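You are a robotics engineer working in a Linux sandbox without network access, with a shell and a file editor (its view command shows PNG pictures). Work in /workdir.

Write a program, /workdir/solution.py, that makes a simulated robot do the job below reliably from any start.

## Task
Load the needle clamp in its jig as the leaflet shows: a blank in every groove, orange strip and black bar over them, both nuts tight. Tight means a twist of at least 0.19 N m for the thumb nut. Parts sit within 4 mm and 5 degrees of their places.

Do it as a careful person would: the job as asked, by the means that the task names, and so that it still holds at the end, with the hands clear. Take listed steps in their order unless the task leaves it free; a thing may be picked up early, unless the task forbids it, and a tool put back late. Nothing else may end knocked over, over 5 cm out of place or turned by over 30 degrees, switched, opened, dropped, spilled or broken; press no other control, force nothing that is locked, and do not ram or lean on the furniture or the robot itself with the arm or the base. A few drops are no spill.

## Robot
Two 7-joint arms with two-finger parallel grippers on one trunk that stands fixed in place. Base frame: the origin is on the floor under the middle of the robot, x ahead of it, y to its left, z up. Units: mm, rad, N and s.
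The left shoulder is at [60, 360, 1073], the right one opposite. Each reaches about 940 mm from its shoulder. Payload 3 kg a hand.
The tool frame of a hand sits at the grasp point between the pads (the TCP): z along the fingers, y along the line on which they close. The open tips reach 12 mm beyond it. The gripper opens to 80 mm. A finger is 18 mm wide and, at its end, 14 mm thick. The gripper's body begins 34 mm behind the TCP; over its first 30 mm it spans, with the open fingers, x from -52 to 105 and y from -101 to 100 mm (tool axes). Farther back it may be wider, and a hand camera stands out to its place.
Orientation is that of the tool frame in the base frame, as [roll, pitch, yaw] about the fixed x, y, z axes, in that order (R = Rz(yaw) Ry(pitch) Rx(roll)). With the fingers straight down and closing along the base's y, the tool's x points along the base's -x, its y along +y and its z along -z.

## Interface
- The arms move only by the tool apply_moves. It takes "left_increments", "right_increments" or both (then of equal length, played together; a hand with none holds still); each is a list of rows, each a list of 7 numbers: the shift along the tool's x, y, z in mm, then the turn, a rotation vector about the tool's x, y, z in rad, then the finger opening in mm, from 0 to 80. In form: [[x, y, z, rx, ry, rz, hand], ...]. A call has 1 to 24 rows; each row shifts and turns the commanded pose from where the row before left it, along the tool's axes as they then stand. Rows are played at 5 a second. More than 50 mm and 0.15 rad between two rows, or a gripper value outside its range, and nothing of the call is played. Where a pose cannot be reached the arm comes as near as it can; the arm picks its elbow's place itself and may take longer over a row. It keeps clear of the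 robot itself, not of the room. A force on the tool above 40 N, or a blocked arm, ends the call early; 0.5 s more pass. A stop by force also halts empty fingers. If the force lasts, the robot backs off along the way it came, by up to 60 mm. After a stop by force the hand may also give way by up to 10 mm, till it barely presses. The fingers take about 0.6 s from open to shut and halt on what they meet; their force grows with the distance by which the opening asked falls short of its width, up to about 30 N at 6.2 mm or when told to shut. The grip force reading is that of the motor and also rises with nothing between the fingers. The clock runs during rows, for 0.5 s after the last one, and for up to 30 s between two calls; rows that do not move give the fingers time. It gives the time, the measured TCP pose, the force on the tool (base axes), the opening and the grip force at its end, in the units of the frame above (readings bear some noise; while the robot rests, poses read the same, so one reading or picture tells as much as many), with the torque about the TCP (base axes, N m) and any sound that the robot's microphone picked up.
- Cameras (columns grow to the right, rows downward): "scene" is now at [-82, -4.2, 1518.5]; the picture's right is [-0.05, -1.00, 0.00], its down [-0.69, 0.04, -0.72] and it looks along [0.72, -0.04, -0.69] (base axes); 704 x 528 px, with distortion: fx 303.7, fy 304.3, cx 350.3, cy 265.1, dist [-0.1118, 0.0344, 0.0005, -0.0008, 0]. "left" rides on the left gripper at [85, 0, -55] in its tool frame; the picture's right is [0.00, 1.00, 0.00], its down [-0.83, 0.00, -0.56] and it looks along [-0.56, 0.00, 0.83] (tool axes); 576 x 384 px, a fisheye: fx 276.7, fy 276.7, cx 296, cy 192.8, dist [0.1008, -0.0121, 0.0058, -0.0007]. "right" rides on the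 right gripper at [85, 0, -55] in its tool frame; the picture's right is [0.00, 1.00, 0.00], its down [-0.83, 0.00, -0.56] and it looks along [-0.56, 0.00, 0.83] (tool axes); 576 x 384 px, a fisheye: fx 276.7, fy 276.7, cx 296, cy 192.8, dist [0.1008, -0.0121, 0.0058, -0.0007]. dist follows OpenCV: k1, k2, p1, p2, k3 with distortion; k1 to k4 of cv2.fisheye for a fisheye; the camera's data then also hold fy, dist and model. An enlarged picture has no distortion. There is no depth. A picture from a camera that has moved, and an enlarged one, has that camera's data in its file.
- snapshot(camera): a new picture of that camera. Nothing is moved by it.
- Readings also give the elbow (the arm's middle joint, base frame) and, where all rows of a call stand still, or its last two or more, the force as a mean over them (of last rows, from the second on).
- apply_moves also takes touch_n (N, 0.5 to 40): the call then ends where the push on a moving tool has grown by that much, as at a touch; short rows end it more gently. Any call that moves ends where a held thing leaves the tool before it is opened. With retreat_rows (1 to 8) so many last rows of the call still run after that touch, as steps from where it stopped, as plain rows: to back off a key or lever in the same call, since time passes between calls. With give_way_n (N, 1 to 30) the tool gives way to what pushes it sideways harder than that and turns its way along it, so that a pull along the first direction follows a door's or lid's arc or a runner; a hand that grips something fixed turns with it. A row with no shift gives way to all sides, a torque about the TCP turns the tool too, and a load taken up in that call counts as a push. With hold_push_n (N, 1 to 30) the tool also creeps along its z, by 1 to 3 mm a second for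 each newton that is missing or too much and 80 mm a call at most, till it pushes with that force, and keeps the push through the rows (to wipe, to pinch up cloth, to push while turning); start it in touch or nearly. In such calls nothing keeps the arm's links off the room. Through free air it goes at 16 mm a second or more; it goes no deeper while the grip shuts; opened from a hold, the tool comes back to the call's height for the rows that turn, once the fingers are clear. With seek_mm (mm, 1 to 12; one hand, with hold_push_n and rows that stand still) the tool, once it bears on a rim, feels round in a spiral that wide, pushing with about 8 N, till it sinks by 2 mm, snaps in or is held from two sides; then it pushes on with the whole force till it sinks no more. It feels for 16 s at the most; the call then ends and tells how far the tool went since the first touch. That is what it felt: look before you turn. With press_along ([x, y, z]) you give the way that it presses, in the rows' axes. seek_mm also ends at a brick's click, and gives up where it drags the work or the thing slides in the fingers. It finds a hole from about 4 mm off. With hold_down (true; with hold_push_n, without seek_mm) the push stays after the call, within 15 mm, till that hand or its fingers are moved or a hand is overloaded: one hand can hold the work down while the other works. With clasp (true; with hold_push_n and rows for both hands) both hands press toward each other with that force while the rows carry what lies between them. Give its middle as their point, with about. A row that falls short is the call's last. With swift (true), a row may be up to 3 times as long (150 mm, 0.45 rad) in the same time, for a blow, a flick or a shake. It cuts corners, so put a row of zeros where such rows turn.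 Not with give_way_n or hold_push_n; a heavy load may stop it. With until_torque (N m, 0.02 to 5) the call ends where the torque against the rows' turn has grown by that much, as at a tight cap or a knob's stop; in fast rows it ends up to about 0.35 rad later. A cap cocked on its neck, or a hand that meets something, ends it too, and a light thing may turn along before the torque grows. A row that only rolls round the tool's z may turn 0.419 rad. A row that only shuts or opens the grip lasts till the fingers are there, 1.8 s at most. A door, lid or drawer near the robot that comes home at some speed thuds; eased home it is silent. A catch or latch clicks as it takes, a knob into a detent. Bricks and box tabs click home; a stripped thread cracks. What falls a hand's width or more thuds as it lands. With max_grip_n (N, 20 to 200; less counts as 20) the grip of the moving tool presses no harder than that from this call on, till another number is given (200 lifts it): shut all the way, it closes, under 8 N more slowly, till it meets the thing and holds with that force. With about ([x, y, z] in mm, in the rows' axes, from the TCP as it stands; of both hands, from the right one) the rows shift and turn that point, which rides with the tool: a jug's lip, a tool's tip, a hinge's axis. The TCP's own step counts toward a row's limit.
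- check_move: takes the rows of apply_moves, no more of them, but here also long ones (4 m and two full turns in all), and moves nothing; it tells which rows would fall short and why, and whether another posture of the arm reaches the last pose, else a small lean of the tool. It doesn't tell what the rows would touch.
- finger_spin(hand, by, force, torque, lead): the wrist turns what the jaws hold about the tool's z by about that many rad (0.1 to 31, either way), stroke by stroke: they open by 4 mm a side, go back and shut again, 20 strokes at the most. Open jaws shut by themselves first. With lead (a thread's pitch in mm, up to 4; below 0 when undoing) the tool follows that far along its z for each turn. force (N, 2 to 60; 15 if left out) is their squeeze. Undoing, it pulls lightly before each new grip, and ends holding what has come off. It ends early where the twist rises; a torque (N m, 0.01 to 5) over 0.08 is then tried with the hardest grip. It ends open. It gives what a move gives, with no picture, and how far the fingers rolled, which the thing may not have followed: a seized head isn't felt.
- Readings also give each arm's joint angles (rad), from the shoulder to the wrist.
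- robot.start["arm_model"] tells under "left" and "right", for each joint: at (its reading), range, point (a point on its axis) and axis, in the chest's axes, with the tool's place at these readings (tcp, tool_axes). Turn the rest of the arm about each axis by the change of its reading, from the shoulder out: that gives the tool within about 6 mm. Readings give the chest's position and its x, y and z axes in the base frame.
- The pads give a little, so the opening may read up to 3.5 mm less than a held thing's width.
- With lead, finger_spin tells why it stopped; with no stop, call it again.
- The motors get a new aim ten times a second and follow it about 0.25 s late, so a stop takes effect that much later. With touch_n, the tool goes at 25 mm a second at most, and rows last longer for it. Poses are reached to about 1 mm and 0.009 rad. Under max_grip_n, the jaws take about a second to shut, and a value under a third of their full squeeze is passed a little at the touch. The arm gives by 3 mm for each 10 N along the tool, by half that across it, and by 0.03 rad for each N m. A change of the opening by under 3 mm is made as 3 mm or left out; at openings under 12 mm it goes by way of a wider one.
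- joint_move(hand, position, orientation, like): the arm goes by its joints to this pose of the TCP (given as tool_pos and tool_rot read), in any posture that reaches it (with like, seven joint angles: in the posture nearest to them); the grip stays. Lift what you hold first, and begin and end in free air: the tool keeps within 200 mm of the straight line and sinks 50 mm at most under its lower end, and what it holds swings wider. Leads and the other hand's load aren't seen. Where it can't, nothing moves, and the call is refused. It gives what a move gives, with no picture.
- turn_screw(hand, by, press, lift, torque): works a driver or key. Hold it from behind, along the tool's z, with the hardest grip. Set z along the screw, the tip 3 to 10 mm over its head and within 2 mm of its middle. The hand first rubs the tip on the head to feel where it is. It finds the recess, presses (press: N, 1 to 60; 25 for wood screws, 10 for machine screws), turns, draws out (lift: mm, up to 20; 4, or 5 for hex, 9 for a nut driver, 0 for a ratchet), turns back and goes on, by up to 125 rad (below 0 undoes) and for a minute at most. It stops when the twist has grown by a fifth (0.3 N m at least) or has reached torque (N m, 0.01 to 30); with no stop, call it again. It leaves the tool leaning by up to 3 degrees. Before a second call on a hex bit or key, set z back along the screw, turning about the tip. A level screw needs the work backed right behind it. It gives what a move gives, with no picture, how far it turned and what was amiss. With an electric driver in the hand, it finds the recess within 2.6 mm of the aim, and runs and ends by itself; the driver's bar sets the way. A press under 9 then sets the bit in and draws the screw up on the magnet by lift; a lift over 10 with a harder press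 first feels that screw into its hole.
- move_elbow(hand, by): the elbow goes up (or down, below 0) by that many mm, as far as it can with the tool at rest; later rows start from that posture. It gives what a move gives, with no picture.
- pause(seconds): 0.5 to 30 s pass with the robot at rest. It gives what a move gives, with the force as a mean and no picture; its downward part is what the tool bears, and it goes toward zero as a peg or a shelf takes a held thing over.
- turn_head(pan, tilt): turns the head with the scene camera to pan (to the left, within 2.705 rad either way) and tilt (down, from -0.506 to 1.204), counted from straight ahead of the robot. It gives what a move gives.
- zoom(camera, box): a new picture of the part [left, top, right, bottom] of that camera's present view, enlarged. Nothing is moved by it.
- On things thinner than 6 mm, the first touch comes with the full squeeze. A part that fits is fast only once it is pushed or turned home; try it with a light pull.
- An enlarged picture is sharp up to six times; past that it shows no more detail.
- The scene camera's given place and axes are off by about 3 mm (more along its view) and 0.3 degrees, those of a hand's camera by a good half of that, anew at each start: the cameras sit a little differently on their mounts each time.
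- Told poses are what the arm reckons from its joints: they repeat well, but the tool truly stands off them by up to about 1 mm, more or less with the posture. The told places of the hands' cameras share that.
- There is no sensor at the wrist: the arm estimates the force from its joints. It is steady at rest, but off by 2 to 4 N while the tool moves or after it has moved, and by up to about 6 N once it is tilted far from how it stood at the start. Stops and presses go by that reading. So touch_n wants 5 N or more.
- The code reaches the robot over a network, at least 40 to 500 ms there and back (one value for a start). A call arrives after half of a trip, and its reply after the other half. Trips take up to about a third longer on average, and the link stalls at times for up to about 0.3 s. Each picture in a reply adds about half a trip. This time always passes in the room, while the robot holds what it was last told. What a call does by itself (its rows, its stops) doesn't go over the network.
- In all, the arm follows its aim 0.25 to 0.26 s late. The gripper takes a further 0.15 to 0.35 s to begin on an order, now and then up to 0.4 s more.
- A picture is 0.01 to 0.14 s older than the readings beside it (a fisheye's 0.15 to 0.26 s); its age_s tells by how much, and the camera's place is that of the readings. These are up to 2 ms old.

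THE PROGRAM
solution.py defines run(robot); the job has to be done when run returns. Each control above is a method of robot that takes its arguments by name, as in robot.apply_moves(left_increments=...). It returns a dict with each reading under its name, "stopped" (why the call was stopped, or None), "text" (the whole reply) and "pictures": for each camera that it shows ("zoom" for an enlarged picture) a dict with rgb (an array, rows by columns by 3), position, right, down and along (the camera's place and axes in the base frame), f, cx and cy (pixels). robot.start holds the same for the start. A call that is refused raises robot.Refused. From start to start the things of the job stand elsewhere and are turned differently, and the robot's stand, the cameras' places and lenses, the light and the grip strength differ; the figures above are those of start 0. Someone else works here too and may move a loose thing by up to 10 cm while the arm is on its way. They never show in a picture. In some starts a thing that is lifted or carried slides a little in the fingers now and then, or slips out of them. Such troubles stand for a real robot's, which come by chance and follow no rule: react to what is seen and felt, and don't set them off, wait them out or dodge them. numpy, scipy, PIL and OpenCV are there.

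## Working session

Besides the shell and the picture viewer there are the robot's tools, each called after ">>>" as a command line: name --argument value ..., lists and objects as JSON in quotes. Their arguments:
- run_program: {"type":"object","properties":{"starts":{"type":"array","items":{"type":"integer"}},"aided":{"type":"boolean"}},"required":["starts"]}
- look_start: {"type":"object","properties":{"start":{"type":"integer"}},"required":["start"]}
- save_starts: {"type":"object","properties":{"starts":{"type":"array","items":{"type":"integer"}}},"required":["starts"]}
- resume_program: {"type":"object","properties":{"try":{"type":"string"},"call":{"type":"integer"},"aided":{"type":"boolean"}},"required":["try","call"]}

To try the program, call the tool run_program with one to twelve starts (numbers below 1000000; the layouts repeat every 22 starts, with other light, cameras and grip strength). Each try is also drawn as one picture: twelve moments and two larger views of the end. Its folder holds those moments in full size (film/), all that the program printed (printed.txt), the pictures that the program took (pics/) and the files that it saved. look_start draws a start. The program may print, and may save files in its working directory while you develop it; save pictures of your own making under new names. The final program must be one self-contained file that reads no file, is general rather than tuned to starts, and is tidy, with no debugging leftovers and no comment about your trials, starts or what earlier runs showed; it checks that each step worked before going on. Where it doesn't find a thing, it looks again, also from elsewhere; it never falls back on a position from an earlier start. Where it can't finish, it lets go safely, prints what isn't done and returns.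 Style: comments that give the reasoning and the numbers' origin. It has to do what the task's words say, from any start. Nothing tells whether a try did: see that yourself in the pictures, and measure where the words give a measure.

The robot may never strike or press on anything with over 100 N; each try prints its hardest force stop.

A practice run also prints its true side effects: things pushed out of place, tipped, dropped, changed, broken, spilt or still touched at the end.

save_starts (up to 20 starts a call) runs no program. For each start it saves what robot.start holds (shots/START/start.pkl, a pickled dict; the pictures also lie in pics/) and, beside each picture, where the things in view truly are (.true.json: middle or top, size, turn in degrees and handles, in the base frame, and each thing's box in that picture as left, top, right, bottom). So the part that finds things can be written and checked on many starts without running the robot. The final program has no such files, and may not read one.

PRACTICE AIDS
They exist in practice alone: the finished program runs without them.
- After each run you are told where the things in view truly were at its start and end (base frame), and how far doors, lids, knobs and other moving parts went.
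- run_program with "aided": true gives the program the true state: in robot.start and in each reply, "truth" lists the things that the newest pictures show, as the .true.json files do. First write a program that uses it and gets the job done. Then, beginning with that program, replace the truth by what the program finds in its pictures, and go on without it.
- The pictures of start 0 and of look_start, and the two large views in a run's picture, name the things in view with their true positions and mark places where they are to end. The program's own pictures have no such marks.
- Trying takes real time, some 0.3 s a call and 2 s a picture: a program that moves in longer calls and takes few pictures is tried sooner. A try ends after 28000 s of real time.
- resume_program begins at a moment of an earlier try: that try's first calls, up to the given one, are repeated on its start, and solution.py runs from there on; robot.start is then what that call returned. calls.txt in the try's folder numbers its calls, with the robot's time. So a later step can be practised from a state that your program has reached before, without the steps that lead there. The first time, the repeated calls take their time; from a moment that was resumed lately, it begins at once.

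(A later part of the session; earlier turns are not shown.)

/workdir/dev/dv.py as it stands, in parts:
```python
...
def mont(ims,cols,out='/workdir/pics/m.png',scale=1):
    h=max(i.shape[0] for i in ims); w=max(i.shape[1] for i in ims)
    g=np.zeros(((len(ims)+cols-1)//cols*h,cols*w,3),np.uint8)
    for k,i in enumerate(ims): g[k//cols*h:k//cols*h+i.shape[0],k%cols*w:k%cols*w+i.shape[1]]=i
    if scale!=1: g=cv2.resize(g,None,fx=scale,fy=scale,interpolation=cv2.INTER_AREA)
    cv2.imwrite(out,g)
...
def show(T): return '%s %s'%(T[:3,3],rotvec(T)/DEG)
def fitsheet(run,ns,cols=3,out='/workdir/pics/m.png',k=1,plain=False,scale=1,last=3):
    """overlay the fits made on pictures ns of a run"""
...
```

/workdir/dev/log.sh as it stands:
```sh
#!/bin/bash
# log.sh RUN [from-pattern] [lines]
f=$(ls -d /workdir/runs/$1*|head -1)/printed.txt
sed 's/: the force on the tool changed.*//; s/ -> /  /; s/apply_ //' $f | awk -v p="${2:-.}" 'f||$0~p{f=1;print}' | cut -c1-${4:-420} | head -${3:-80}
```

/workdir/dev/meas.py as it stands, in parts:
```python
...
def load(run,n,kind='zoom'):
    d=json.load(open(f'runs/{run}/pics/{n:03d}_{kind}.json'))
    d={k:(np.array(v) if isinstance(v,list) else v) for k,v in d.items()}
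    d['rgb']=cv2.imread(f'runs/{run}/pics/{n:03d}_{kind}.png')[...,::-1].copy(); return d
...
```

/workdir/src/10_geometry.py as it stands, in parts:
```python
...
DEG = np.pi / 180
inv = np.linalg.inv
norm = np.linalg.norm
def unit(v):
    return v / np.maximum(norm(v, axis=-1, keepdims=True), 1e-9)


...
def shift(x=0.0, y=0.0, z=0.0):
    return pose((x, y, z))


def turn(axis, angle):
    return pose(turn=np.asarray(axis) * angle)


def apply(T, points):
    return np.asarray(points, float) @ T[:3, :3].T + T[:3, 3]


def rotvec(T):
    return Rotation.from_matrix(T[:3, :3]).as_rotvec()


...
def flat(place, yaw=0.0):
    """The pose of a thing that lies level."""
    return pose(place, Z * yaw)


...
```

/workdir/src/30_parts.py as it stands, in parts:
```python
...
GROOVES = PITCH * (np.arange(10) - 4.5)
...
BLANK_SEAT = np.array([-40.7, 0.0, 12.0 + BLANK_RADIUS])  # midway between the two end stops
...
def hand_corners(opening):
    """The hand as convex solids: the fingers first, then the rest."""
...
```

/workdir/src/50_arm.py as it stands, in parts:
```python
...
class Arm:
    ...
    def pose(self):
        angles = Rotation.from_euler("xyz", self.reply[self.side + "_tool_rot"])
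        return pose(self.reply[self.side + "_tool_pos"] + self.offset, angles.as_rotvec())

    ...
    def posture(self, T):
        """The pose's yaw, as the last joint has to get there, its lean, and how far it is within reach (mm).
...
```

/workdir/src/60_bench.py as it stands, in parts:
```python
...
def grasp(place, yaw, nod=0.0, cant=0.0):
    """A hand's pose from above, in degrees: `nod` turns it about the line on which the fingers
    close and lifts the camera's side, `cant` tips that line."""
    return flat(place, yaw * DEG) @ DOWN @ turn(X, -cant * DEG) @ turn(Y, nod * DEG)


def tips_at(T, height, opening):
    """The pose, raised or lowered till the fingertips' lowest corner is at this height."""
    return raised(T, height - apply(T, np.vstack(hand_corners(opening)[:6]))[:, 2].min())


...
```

```bash
cd /workdir && cat > dev/ik.py <<'E'
exec(open('/workdir/dev/dv.py').read())
from scipy.optimize import least_squares
S0=pickle.load(open('/workdir/shots/0/start.pkl','rb'))
def fk(side,q,S=S0,elbow=False):
    m=S['arm_model'][side]; T=shift(*S['chest position'])
    for i,(a,p,at,v) in enumerate(zip(m['axis'],m['point'],m['at'],q)):
        if i==3: E=apply(T,p)
        T=T@shift(*p)@turn(unit(np.array(a)),v-at)@shift(*-np.array(p))
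    T=T@pose(m['tcp'],Rotation.from_matrix(np.array(m['tool_axes']).T).as_rotvec())
    return (T,E) if elbow else T
def ik(side,T,q0,j3=None,S=S0):
    lo,hi=np.array(S['arm_model'][side]['range']).T
    def r(q):
        d=inv(T)@fk(side,q,S)
        return np.r_[d[:3,3],300*rotvec(d),(0.3*(q-q0) if j3 is None else [30*(q[2]-j3)])]
    s=least_squares(r,np.clip(q0,lo+1e-3,hi-1e-3),bounds=(lo,hi))
    return s.x,norm(s.fun[:6])
E
python - <<'E'
exec(open('/workdir/dev/ik.py').read())
print(show(fk('left',S0['left_joint angles'])))
jig=flat((816,-50,750))
for nod in (0,10):
  for nm,P in (('g0',jig@pose(BLANK_SEAT+Y*GROOVES[0])),('g9',jig@pose(BLANK_SEAT+Y*GROOVES[9])),('slot',flat((709,307,761.6))),('slot rot',flat((673,300,761.6),33*DEG))):
    G=turn(X,-25*DEG)@tips_at(grasp((-5,0,0),180,nod),-3.5,0)
    for j3 in (-1,-.5,0,.5,1):
        q,e=ik('left',P@G,np.array([.5,1,0,1,0,2,-2.5]),j3)
        print(nod,nm,j3,q,'err %.1f'%e,fk('left',q,elbow=True)[1])
E
```

```text
[ 650.32  255.04 1010.2 ] [  0.1  179.86   0.08]
0 g0 -1 [ 0.75  1.62 -1.    0.43  1.5   1.14 -2.91] err 20.5 [ 336.53  197.18 1013.4 ]
0 g0 -0.5 [ 0.66  1.53 -0.47  0.44  0.95  1.04 -2.88] err 20.0 [ 334.87  194.87 1012.1 ]
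0 g0 0 [ 0.53  1.5   0.03  0.46  0.42  0.97 -2.81] err 19.3 [ 335.3   194.86 1014.12]
0 g0 0.5 [ 0.41  1.53  0.49  0.47 -0.11  0.95 -2.7 ] err 19.0 [ 337.17  198.13 1013.85]
0 g0 1 [ 0.31  1.62  0.96  0.45 -0.64  0.99 -2.61] err 19.6 [ 337.19  199.29 1010.86]
0 g9 -1 [ 0.89  1.39 -1.    1.1   1.58  1.23 -3.38] err 0.0 [ 313.65  154.96 1085.77]
0 g9 -0.5 [ 0.67  1.18 -0.5   1.12  1.1   0.98 -3.33] err 0.0 [ 335.46  193.03 1125.85]
0 g9 0 [ 0.37  1.1   0.    1.16  0.58  0.8  -3.17] err 0.0 [ 357.65  245.16 1142.09]
0 g9 0.5 [ 0.04  1.18  0.5   1.19 -0.05  0.73 -2.89] err 0.0 [ 377.71  309.18 1128.11]
0 g9 1 [-0.23  1.43  1.    1.15 -0.76  0.85 -2.59] err 0.0 [ 386.39  365.12 1074.68]
0 slot -1 [ 0.07  0.78 -0.07  1.73  0.7   0.77 -3.65] err 10.8 [ 340.25  345.29 1239.86]
0 slot -0.5 [ 0.01  0.77 -0.01  1.74  0.66  0.74 -3.65] err 5.5 [ 339.84  356.96 1241.17]
0 slot 0 [-0.04  0.77  0.05  1.76  0.63  0.72 -3.65] err 0.6 [ 339.28  367.65 1241.97]
0 slot 0.5 [-0.46  0.85  0.5   1.79  0.11  0.61 -3.34] err 0.0 [ 333.41  451.5  1226.28]
0 slot 1 [-0.9   1.22  1.    1.75 -0.76  0.77 -2.82] err 0.0 [ 308.35  561.25 1139.69]
0 slot rot -1 [ 0.98  1.05 -1.    1.98  1.73  1.02 -3.58] err 0.0 [ 281.66  152.08 1192.18]
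0 slot rot -0.5 [ 0.56  0.74 -0.5   1.98  1.41  0.63 -3.58] err 0.0 [ 305.91  251.16 1258.14]
0 slot rot 0 [ 0.11  0.66  0.    2.02  1.08  0.38 -3.46] err 0.0 [ 316.4   333.   1273.35]
0 slot rot 0.5 [-0.43  0.73  0.5   2.1   0.33  0.17 -2.97] err 0.0 [ 317.2   433.72 1260.19]
0 slot rot 1 [-1.03  1.2   1.    2.   -1.25  0.49 -1.89] err 0.0 [ 279.37  590.92 1145.08]
10 g0 -1 [ 0.78  1.64 -1.    0.42  1.46  0.97 -2.87] err 0.0 [ 331.21  191.28 1005.86]
10 g0 -0.5 [ 0.71  1.52 -0.5   0.51  0.95  0.85 -2.87] err 0.0 [ 327.18  181.16 1016.76]
10 g0 0 [ 0.57  1.45  0.    0.59  0.39  0.75 -2.77] err 0.0 [ 332.88  186.16 1030.07]
10 g0 0.5 [ 0.39  1.49  0.5   0.6  -0.24  0.73 -2.6 ] err 0.0 [ 341.88  202.02 1027.02]
10 g0 1 [ 0.28  1.63  1.    0.53 -0.84  0.83 -2.49] err 0.0 [ 340.84  205.71 1010.96]
10 g9 -1 [ 1.01  1.36 -1.    1.28  1.69  1.03 -3.47] err 0.0 [ 287.48  127.15 1097.  ]
10 g9 -0.5 [ 0.75  1.12 -0.5   1.29  1.22  0.74 -3.43] err 0.0 [ 318.42  174.52 1146.27]
10 g9 0 [ 0.41  1.03  0.    1.34  0.68  0.52 -3.25] err 0.0 [ 347.7   236.03 1164.78]
10 g9 0.5 [ 0.01  1.11  0.5   1.37 -0.14  0.44 -2.8 ] err 0.0 [ 375.03  317.39 1147.23]
10 g9 1 [-0.3   1.41  1.    1.31 -1.    0.64 -2.39] err 0.0 [ 385.06  389.35 1079.35]
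10 slot -1 [-0.16  0.75  0.22  1.87  0.62  0.46 -3.65] err 12.5 [ 332.58  386.84 1250.74]
10 slot -0.5 [-0.22  0.75  0.27  1.88  0.58  0.43 -3.65] err 7.5 [ 331.93  397.49 1249.81]
10 slot 0 [-0.27  0.76  0.32  1.89  0.56  0.41 -3.65] err 2.9 [ 331.16  406.89 1248.75]
10 slot 0.5 [-0.45  0.81  0.5   1.92  0.27  0.35 -3.47] err 0.0 [ 327.68  446.72 1238.67]
10 slot 1 [-0.97  1.23  1.    1.85 -0.97  0.56 -2.67] err 0.0 [ 294.47  578.57 1135.3 ]
10 slot rot -1 [ 1.07  1.06 -1.    2.04  1.9   0.85 -3.65] err 0.0 [ 263.32  132.25 1188.58]
10 slot rot -0.5 [ 0.6   0.73 -0.47  2.01  1.54  0.43 -3.65] err 11.1 [ 299.51  240.54 1259.98]
10 slot rot 0 [ 0.09  0.66  0.09  2.03  1.3   0.14 -3.65] err 3.7 [ 317.1   330.13 1272.04]
10 slot rot 0.5 [-0.35  0.72  0.48  2.16  0.46 -0.08 -3.04] err 0.1 [ 321.02  415.4  1261.21]
10 slot rot 1 [-0.37  0.73  0.5   2.16  0.53 -0.09 -3.11] err 3.5 [ 321.04  418.36 1260.29]
```

```bash
cd /workdir && python - <<'E'
exec(open('/workdir/dev/dv.py').read())
fitsheet('014',[39,45,159,177,179],2,plain=True)
import pickle;print(pickle.load(open('runs/014_start0/pics.pkl','rb'))[-12:])
E
```

```text
Traceback (most recent call last):
  File "<stdin>", line 2, in <module>
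  File "<string>", line 34, in fitsheet
  File "<string>", line 9, in callpic
ValueError: 159 is not in list
```

```bash
cd /workdir && python - <<'E'
exec(open('/workdir/dev/dv.py').read())
P=pickle.load(open('runs/014_start0/pics.pkl','rb'));print(P[-12:])
fitsheet('014',[39,P[-8],P[-6],P[-1]],2,plain=True)
E
```

```text
[149, 151, 154, 157, 158, 163, 165, 168, 171, 172, 177, 179]
```

View /workdir/pics/m.png

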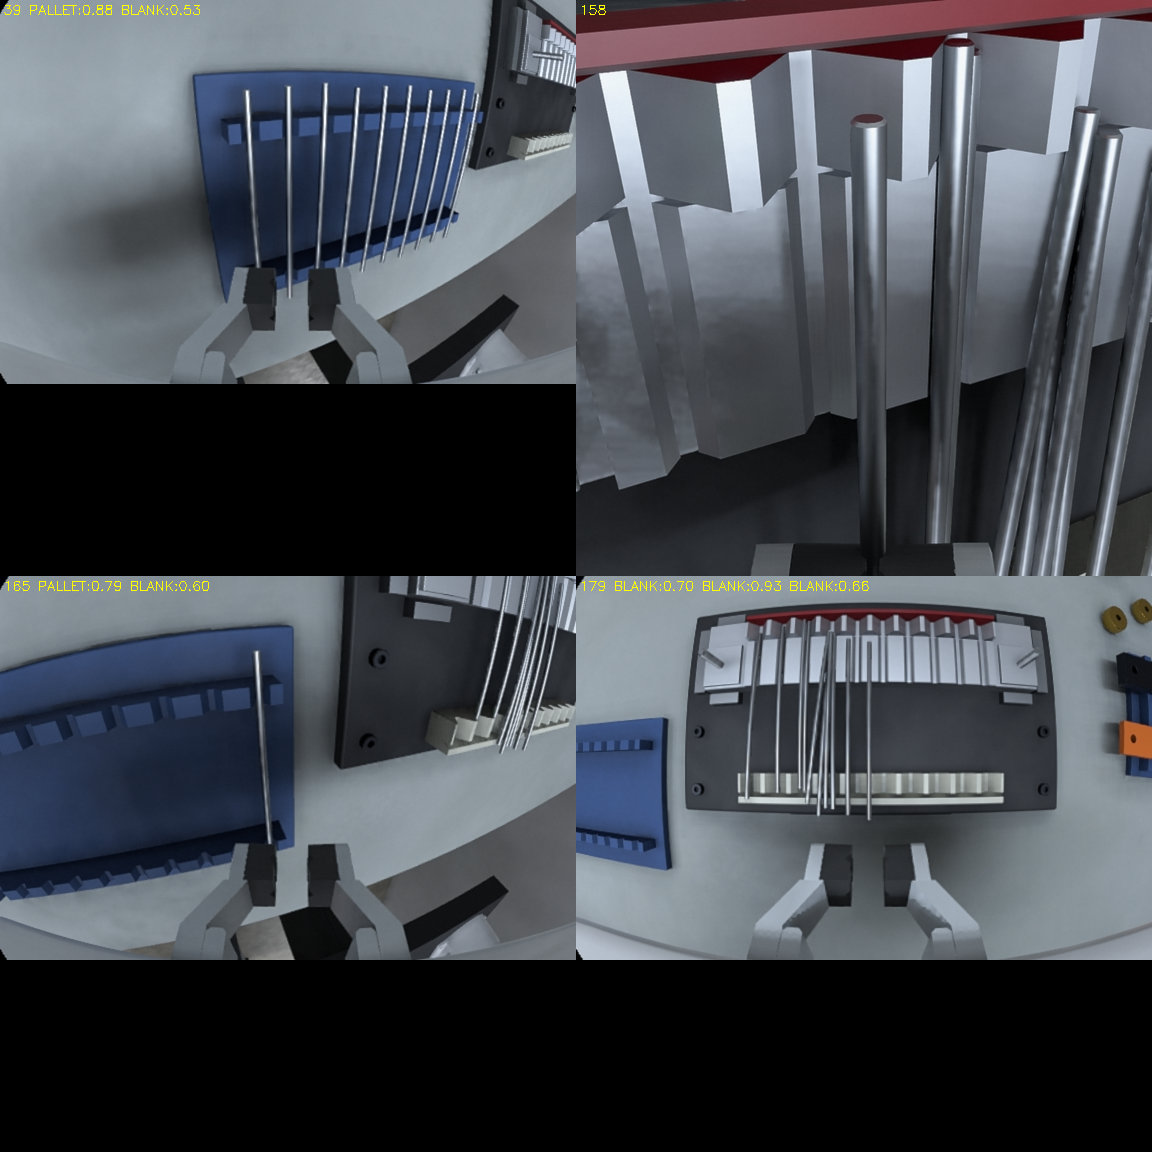

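```bash
cd /workdir && python - <<'E'
exec(open('/workdir/dev/dv.py').read())
ims=[cv2.imread(f'runs/003_start6/pics/{n:03d}_zoom.png') for n in (1,2,3,4)]
print([i.shape for i in ims])
mont(ims,2)
E
```

```text
[(525, 704, 3), (525, 704, 3), (525, 704, 3), (525, 704, 3)]
```

View /workdir/pics/m.png

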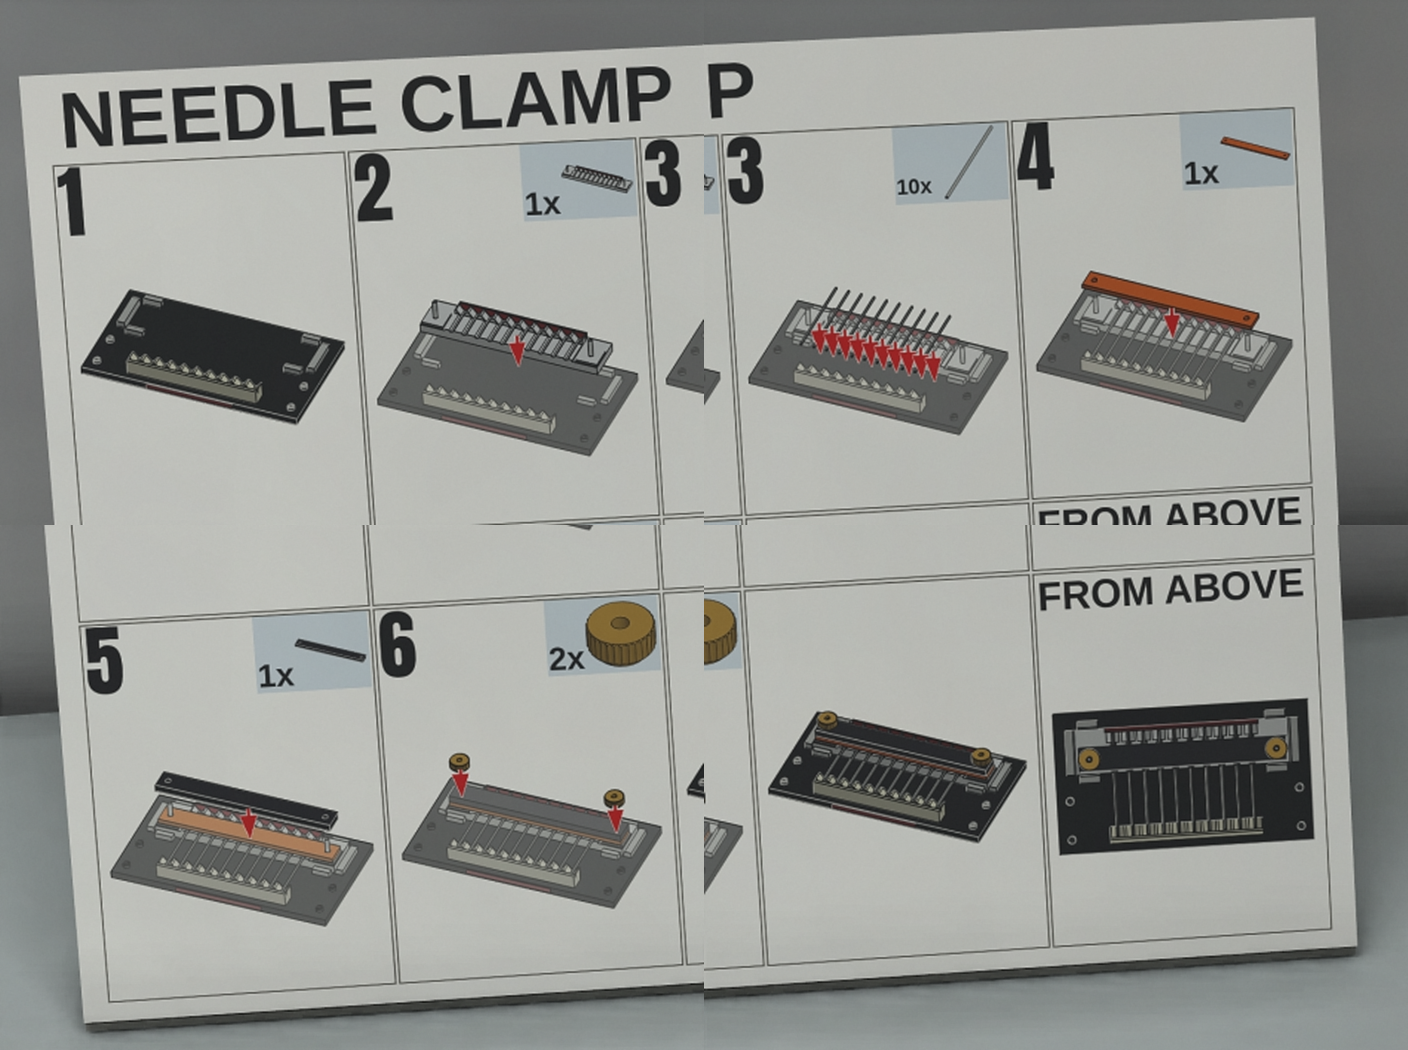

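```bash
cd /workdir && python - <<'E'
import cv2
i=cv2.imread('runs/003_start6/pics/004_zoom.png')[165:340,340:620]
cv2.imwrite('pics/m.png',cv2.resize(i,None,fx=4,fy=4,interpolation=cv2.INTER_CUBIC))
E
```

```text
(no output)
```

View /workdir/pics/m.png

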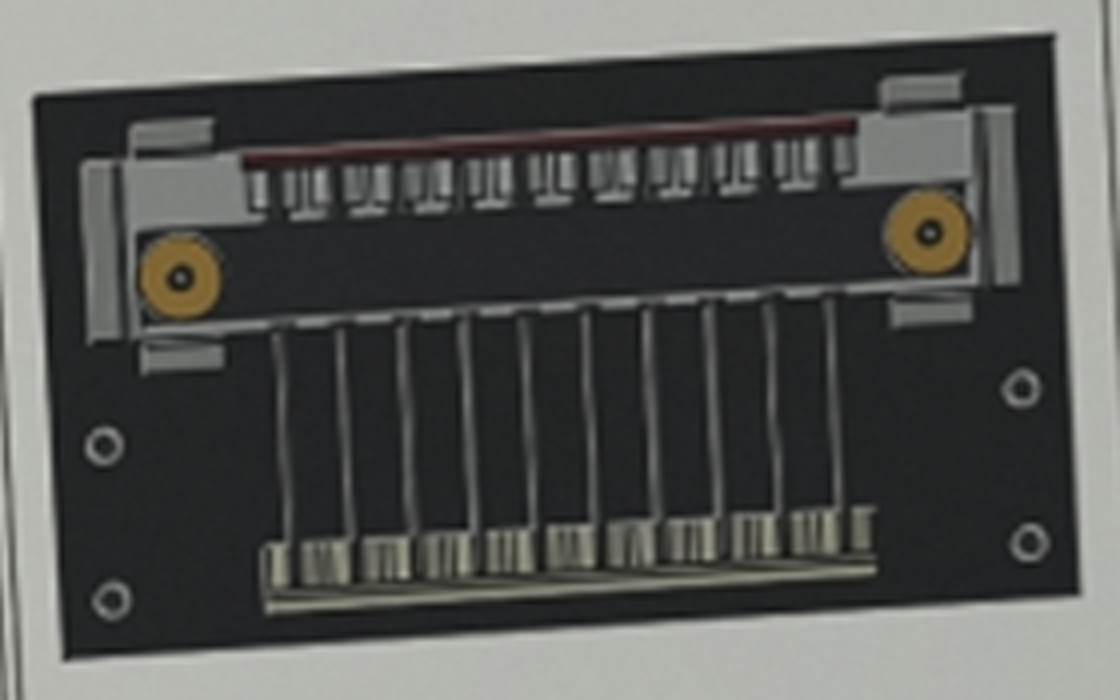

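```bash
cd /workdir && python - <<'E'
exec(open('/workdir/dev/ik.py').read())
jig=flat((820,-50,750))
a=type('A',(),{})(); 
class R: start=S0
L=Arm(R,'left')
for nod in (14,):
  for nm,P in (('g0',jig@pose(BLANK_SEAT+Y*GROOVES[0])),('g9',jig@pose(BLANK_SEAT+Y*GROOVES[9])),('slot',flat((709,307,761.6))),('rot33',flat((640,300,761.6),33*DEG)),('rot33far',flat((850,200,761.6),33*DEG)),('rot-17',flat((650,350,761.6),-17*DEG))):
   for cant in (27,-27):
    G=turn(X,-cant*DEG)@tips_at(grasp((-4,0,0),0,-nod),-4.5,0)
    for j3 in (0,):
        q,e=ik('left',P@G,np.array([.5,1,0,1,0,2,0]),j3)
        print(nod,cant,nm,j3,q,'err %.1f'%e,'spare %.0f'%L.posture(P@G)[2], 'lowest non-finger %.1f'%(apply(P@G,np.vstack(hand_corners(10)[6:]))[:,2].min()-P[2,3]))
# the right arm's poses for the flats
Rr=Arm(R,'right')
import json
for s in range(12):
    th=json.load(open(f'shots/{s}/pics/000_scene.true.json'))['things']
    for t in th:
        if t['name'] in('grooved clamp jaw','clamp bar'):
            T=flat((*t['centre'][:2],750),(t['yaw']+90)*DEG)
            q,e=ik('right',T@grasp((0,0,10),-90,20),np.array([0,1,0,1,0,2,0]),0)
            print(s,t['name'][:9],t['centre'][:2],t['yaw'],q,'err %.1f'%e)
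q,e=ik('right',jig@grasp((0,0,10),-90,20),np.array([0,1,0,1,0,2,0]),0);print(q,e)
E
```

```text
14 27 g0 0 [0.58 1.39 0.   0.72 0.43 0.6  0.33] err 0.0 spare 6 lowest non-finger -8.2
14 -27 g0 0 [ 0.73  1.47 -0.1   0.46 -0.44  1.22  0.78] err 73.7 spare -88 lowest non-finger -8.2
14 27 g9 0 [ 0.42  1.03  0.    1.35  0.79  0.44 -0.2 ] err 0.0 spare 77 lowest non-finger -8.2
14 -27 g9 0 [ 0.54  1.32 -0.    0.74 -0.58  1.17  0.74] err 0.0 spare 8 lowest non-finger -8.2
14 27 slot 0 [ 0.04  0.73  0.    1.87  1.09  0.5  -0.87] err 0.0 spare 109 lowest non-finger -8.2
14 -27 slot 0 [ 0.15  0.74 -0.    1.83 -0.98  0.6   0.93] err 0.0 spare 84 lowest non-finger -8.2
14 27 rot33 0 [ 0.19  0.62 -0.    2.06  1.89  0.16 -1.03] err 0.0 spare 75 lowest non-finger -8.2
14 -27 rot33 0 [ 0.22  0.69 -0.    1.9  -0.69  0.85  1.28] err 0.0 spare 58 lowest non-finger -8.2
14 27 rot33far 0 [ 0.22  1.07 -0.    1.35  0.58  0.25  0.33] err 0.0 spare 65 lowest non-finger -8.2
14 -27 rot33far 0 [ 0.33  1.46 -0.04  0.46 -0.45  1.38  0.94] err 35.6 spare -43 lowest non-finger -8.2
14 27 rot-17 0 [-0.07  0.65  0.    2.    0.96  0.65 -1.13] err 0.0 spare 126 lowest non-finger -8.2
14 -27 rot-17 0 [ 0.01  0.61 -0.    2.09 -1.44  0.36  1.01] err 0.0 spare 101 lowest non-finger -8.2
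0 grooved c [639.0, -316.0] -78.0 [ 0.02  0.66 -0.    1.98  0.59  0.65  0.89] err 0.0
0 clamp bar [807.0, -386.0] -95.0 [-0.1   1.08 -0.    1.2   0.45  0.92  1.28] err 0.0
1 grooved c [623.0, -386.0] -93.0 [-0.09  0.62 -0.    2.07  0.68  0.57  0.93] err 0.0
1 clamp bar [778.0, -314.0] -85.0 [ 0.    0.99 -0.    1.36  0.46  0.88  1.17] err 0.0
2 grooved c [613.0, -396.0] -79.0 [-0.12  0.62 -0.    2.05  0.56  0.66  0.78] err 0.0
2 clamp bar [794.0, -320.0] -94.0 [-0.01  1.02 -0.    1.32  0.48  0.84  1.31] err 0.0
3 grooved c [599.0, -357.0] -82.0 [-0.04  0.59 -0.    2.13  0.65  0.59  0.82] err 0.0
3 clamp bar [783.0, -360.0] -92.0 [-0.06  0.99 -0.    1.36  0.47  0.86  1.22] err 0.0
4 grooved c [632.0, -376.0] -102.0 [-0.06  0.63 -0.    2.07  0.76  0.52  1.04] err 0.0
4 clamp bar [797.0, -352.0] -86.0 [-0.06  1.06 -0.    1.23  0.43  0.95  1.17] err 0.0
5 grooved c [643.0, -288.0] -91.0 [ 0.09  0.66 -0.    2.01  0.7   0.55  1.05] err 0.0
5 clamp bar [794.0, -341.0] -77.0 [-0.04  1.08 -0.    1.18  0.4   1.02  1.07] err 0.0
6 grooved c [654.0, -393.0] -86.0 [-0.11  0.69 -0.    1.92  0.57  0.67  0.91] err 0.0
6 clamp bar [815.0, -338.0] -91.0 [-0.04  1.11 -0.    1.14  0.44  0.95  1.29] err 0.0
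7 grooved c [649.0, -374.0] -89.0 [-0.07  0.67 -0.    1.96  0.62  0.63  0.95] err 0.0
7 clamp bar [809.0, -353.0] -96.0 [-0.05  1.07 -0.    1.22  0.46  0.89  1.32] err 0.0
8 grooved c [635.0, -288.0] -76.0 [ 0.07  0.66 -0.    1.98  0.59  0.65  0.89] err 0.0
8 clamp bar [799.0, -351.0] -89.0 [-0.05  1.06 -0.    1.24  0.44  0.92  1.22] err 0.0
9 grooved c [648.0, -401.0] -91.0 [-0.12  0.68 -0.    1.96  0.61  0.63  0.95] err 0.0
9 clamp bar [804.0, -358.0] -91.0 [-0.06  1.07 -0.    1.21  0.44  0.92  1.25] err 0.0
10 grooved c [635.0, -396.0] -106.0 [-0.09  0.63 -0.    2.06  0.77  0.51  1.07] err 0.0
10 clamp bar [802.0, -381.0] -90.0 [-0.09  1.07 -0.    1.2   0.43  0.95  1.21] err 0.0
11 grooved c [616.0, -376.0] -85.0 [-0.08  0.62 -0.    2.07  0.63  0.61  0.86] err 0.0
11 clamp bar [791.0, -384.0] -75.0 [-0.1   1.09 -0.    1.15  0.38  1.06  0.99] err 0.0
[0.32 1.49 0.   0.46 0.37 1.1  1.74] 1.1113390446915499
```

```bash
cd /workdir && cat dev/m_nut.py dev/m_nut2.py dev/m_flats.py; dev/log.sh 013 . 60 520
```

```text
def _main(robot):
    job=Job(robot); job.survey()
    for n in('jaw','strip','bar'): job.install(n)
    for n in('nut 0','nut 1'): print(n,job.fetch_nut(n))
    _save(job,'staged')
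    arm=job.right
    held=job.take_nut(arm,'nut 0',[tips_at(grasp((0,0,0),0),3.5,38)])
    print(_show(held))
    job.over_stud(arm,0,held)
    _save(job,'onstud')
    for k in range(3):
        r=robot.finger_spin(hand='right',by=31,lead=1.0,torque=0.3)
        arm.reply=r; arm.aim=arm.pose
        arm.look()
def _main(robot):
    job=_load(robot); arm=job.right; arm.aim=arm.pose; arm.opening=38; _N[0]=111
    job.loose.pop('nut 0',None)
    arm.rise(40); job.park(arm)
    arm,up=job.spinner(1); print(arm.side,_show(up))
    held=job.take_nut(arm,'nut 1',[tips_at(grasp((0,0,0),0),3.5,38)])
    job.start_nut(arm,1,held,up)
    _save(job,'onstud')
    for k in range(4):
        r=robot.finger_spin(hand='left',by=31,lead=1.0,torque=0.3)
        arm.reply=r; arm.aim=arm.pose; print(_show(arm.pose),arm.posture(arm.pose))
        arm.look()
        if r['stopped']: break
def _main(robot):
    job=Job(robot); job.survey()
    for k,T in job.things().items(): print(k,_show(T))
    for n in('jaw','strip','bar'): job.install(n)
    _save(job,'flats')
#112 t354 r rows2   [ 806.2 -159.1  835.8] w38.9 g0 F[-1.4  1.2 -0.4] 
#113 t359 r rows23   [ 499.5 -329.  1037.4] w38.9 g0 F[-0.3  1.3 -0.3] 
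left [807.26  61.3  795.96] [ -0.   178.14  -1.15]
#114 t362 l rows13   [636.2  15.2 800.1] w38.2 g0 F[ 0.3 -0.5  1.2] 
   fit NUT [115] [636.91  15.1  739.84] [-0.03 -0.1  -0.  ] q0.93 moved [-0.27 -0.34  0.  ]
#116 t364 l rows2   [636.9  15.5 774. ] w38.2 g0 F[-0.6 -0.1  1.3] 
#117 t366 l rows10 {'touch_n': 7.0}  [636.7  15.  751.9] w38.2 g0 F[-0.6 -0.4  2.3] stopped in row 10 (left hand)
   table by touch -0.08066066217145362
#118 t367 l rows2   [636.7  14.8 755. ] w38.2 g0 F[-0.4  0.  -0.2] 
#119 t368 l rows1   [636.7  14.8 754.9] w24.8 g30 F[-0.4  0.1  0.1] 
#120 t370 l rows8   [806.4  62.2 823.2] w24.8 g31 F[-0.3  0.1  0.6] 
   fit NUT [121] [808.26  61.18 807.11] [-0.77 -2.2  -0.08] q0.86 moved [ 0.47 -0.06 -0.2 ]
   fit shape [121] [817.21 -50.58 747.1 ] [ 0.09 -0.31  0.2 ] q0.84 moved [ 0.05 -0.19  0.27]
   off [ -1.02  -1.15 -17.9 ] [-1.98 -0.07 16.11] [ -0.14 179.76  -0.04]
#122 t372 l rows2   [806.5  62.1 823.7] w24.8 g30 F[0.  0.3 1.2] 
   fit NUT [123] [808.17  61.03 807.19] [-0.81 -2.17 -0.07] q0.87 moved [ 0.49 -0.06 -0.21]
   fit shape [123] [817.08 -50.24 747.55] [ 0.18 -0.1   0.15] q0.83 moved [-0.13 -0.16  0.44]
   off [ -0.79  -0.72 -17.31] [-2.   -0.07 16.12] [ -0.14 179.77  -0.04]
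#124 t374 l rows2   [805.1  60.9 823.9] w24.8 g30 F[ 0.6 -0.7  0.8] 
   fit NUT [125] [806.85  59.96 807.81] [-0.8  -2.19 -0.07] q0.88 moved [ 0.46 -0.06 -0.2 ]
   fit shape [125] [817.35 -50.21 748.01] [ 0.13 -0.11  0.16] q0.83 moved [-0.23  0.03  0.46]
   off [  0.75   0.41 -17.56] [-1.97 -0.06 16.11] [ -0.14 179.76  -0.04]
#126 t376 l rows2   [806.2  60.8 823.9] w24.8 g30 F[0.4 0.  1.1] 
#127 t379 l rows10 {'touch_n': 7.0}  [806.2  61.1 801.9] w24.8 g30 F[0.6 0.5 2.6] stopped in row 10 (left hand)
   sunk 4.519469403033099
== checkpoint onstud call 127 real 337 s
#128 t444 finger l rows0 {'by': 31, 'lead': 1.0, 'torque': 0.3}  [807.5  60.8 799.1] w40.0 g0 F[-0.5  0.3  0. ] 
    TEXT fingers rolled: 19.548 | strokes: 7 torque [-0.04, -0.01, -0.04]
[807.    60.06 798.96] [167.89 -62.15   2.6 ] (np.float64(-3.8506849409897166), array([ 0.02, -0.03]), np.float64(4.530767191782729))
#130 t506 finger l rows0 {'by': 31, 'lead': 1.0, 'torque': 0.3}  [807.1  61.5 796.3] w38.9 g0 F[-0.3 -1.3  0.2] 
    TEXT fingers rolled: 15.708 | strokes: 6 torque [0.12, 0.22, 0.06]
[806.6   60.76 796.16] [167.27 -62.6    2.53] (np.float64(-3.8578130504381876), array([ 0.02, -0.03]), np.float64(4.64481164044146))
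#132 t580 finger l rows0 {'by': 31, 'lead': 1.0, 'torque': 0.3}  [807.8  60.7 798.3] w38.5 g0 F[ 0.3 -0.6  0.9] the twist at the wrist rose to the torque asked for
    TEXT fingers rolled: 13.404 | strokes: 7 | stopped: the twist at the wrist rose to the torque asked for torque [-0.21, 0.2, -0.07]
[807.3   59.96 798.16] [127.55 125.19  -1.18] (np.float64(-1.589510240829114), array([ 0.01, -0.03]), np.float64(1.3220575793020544))
real 538 s, cpu 4 s
```

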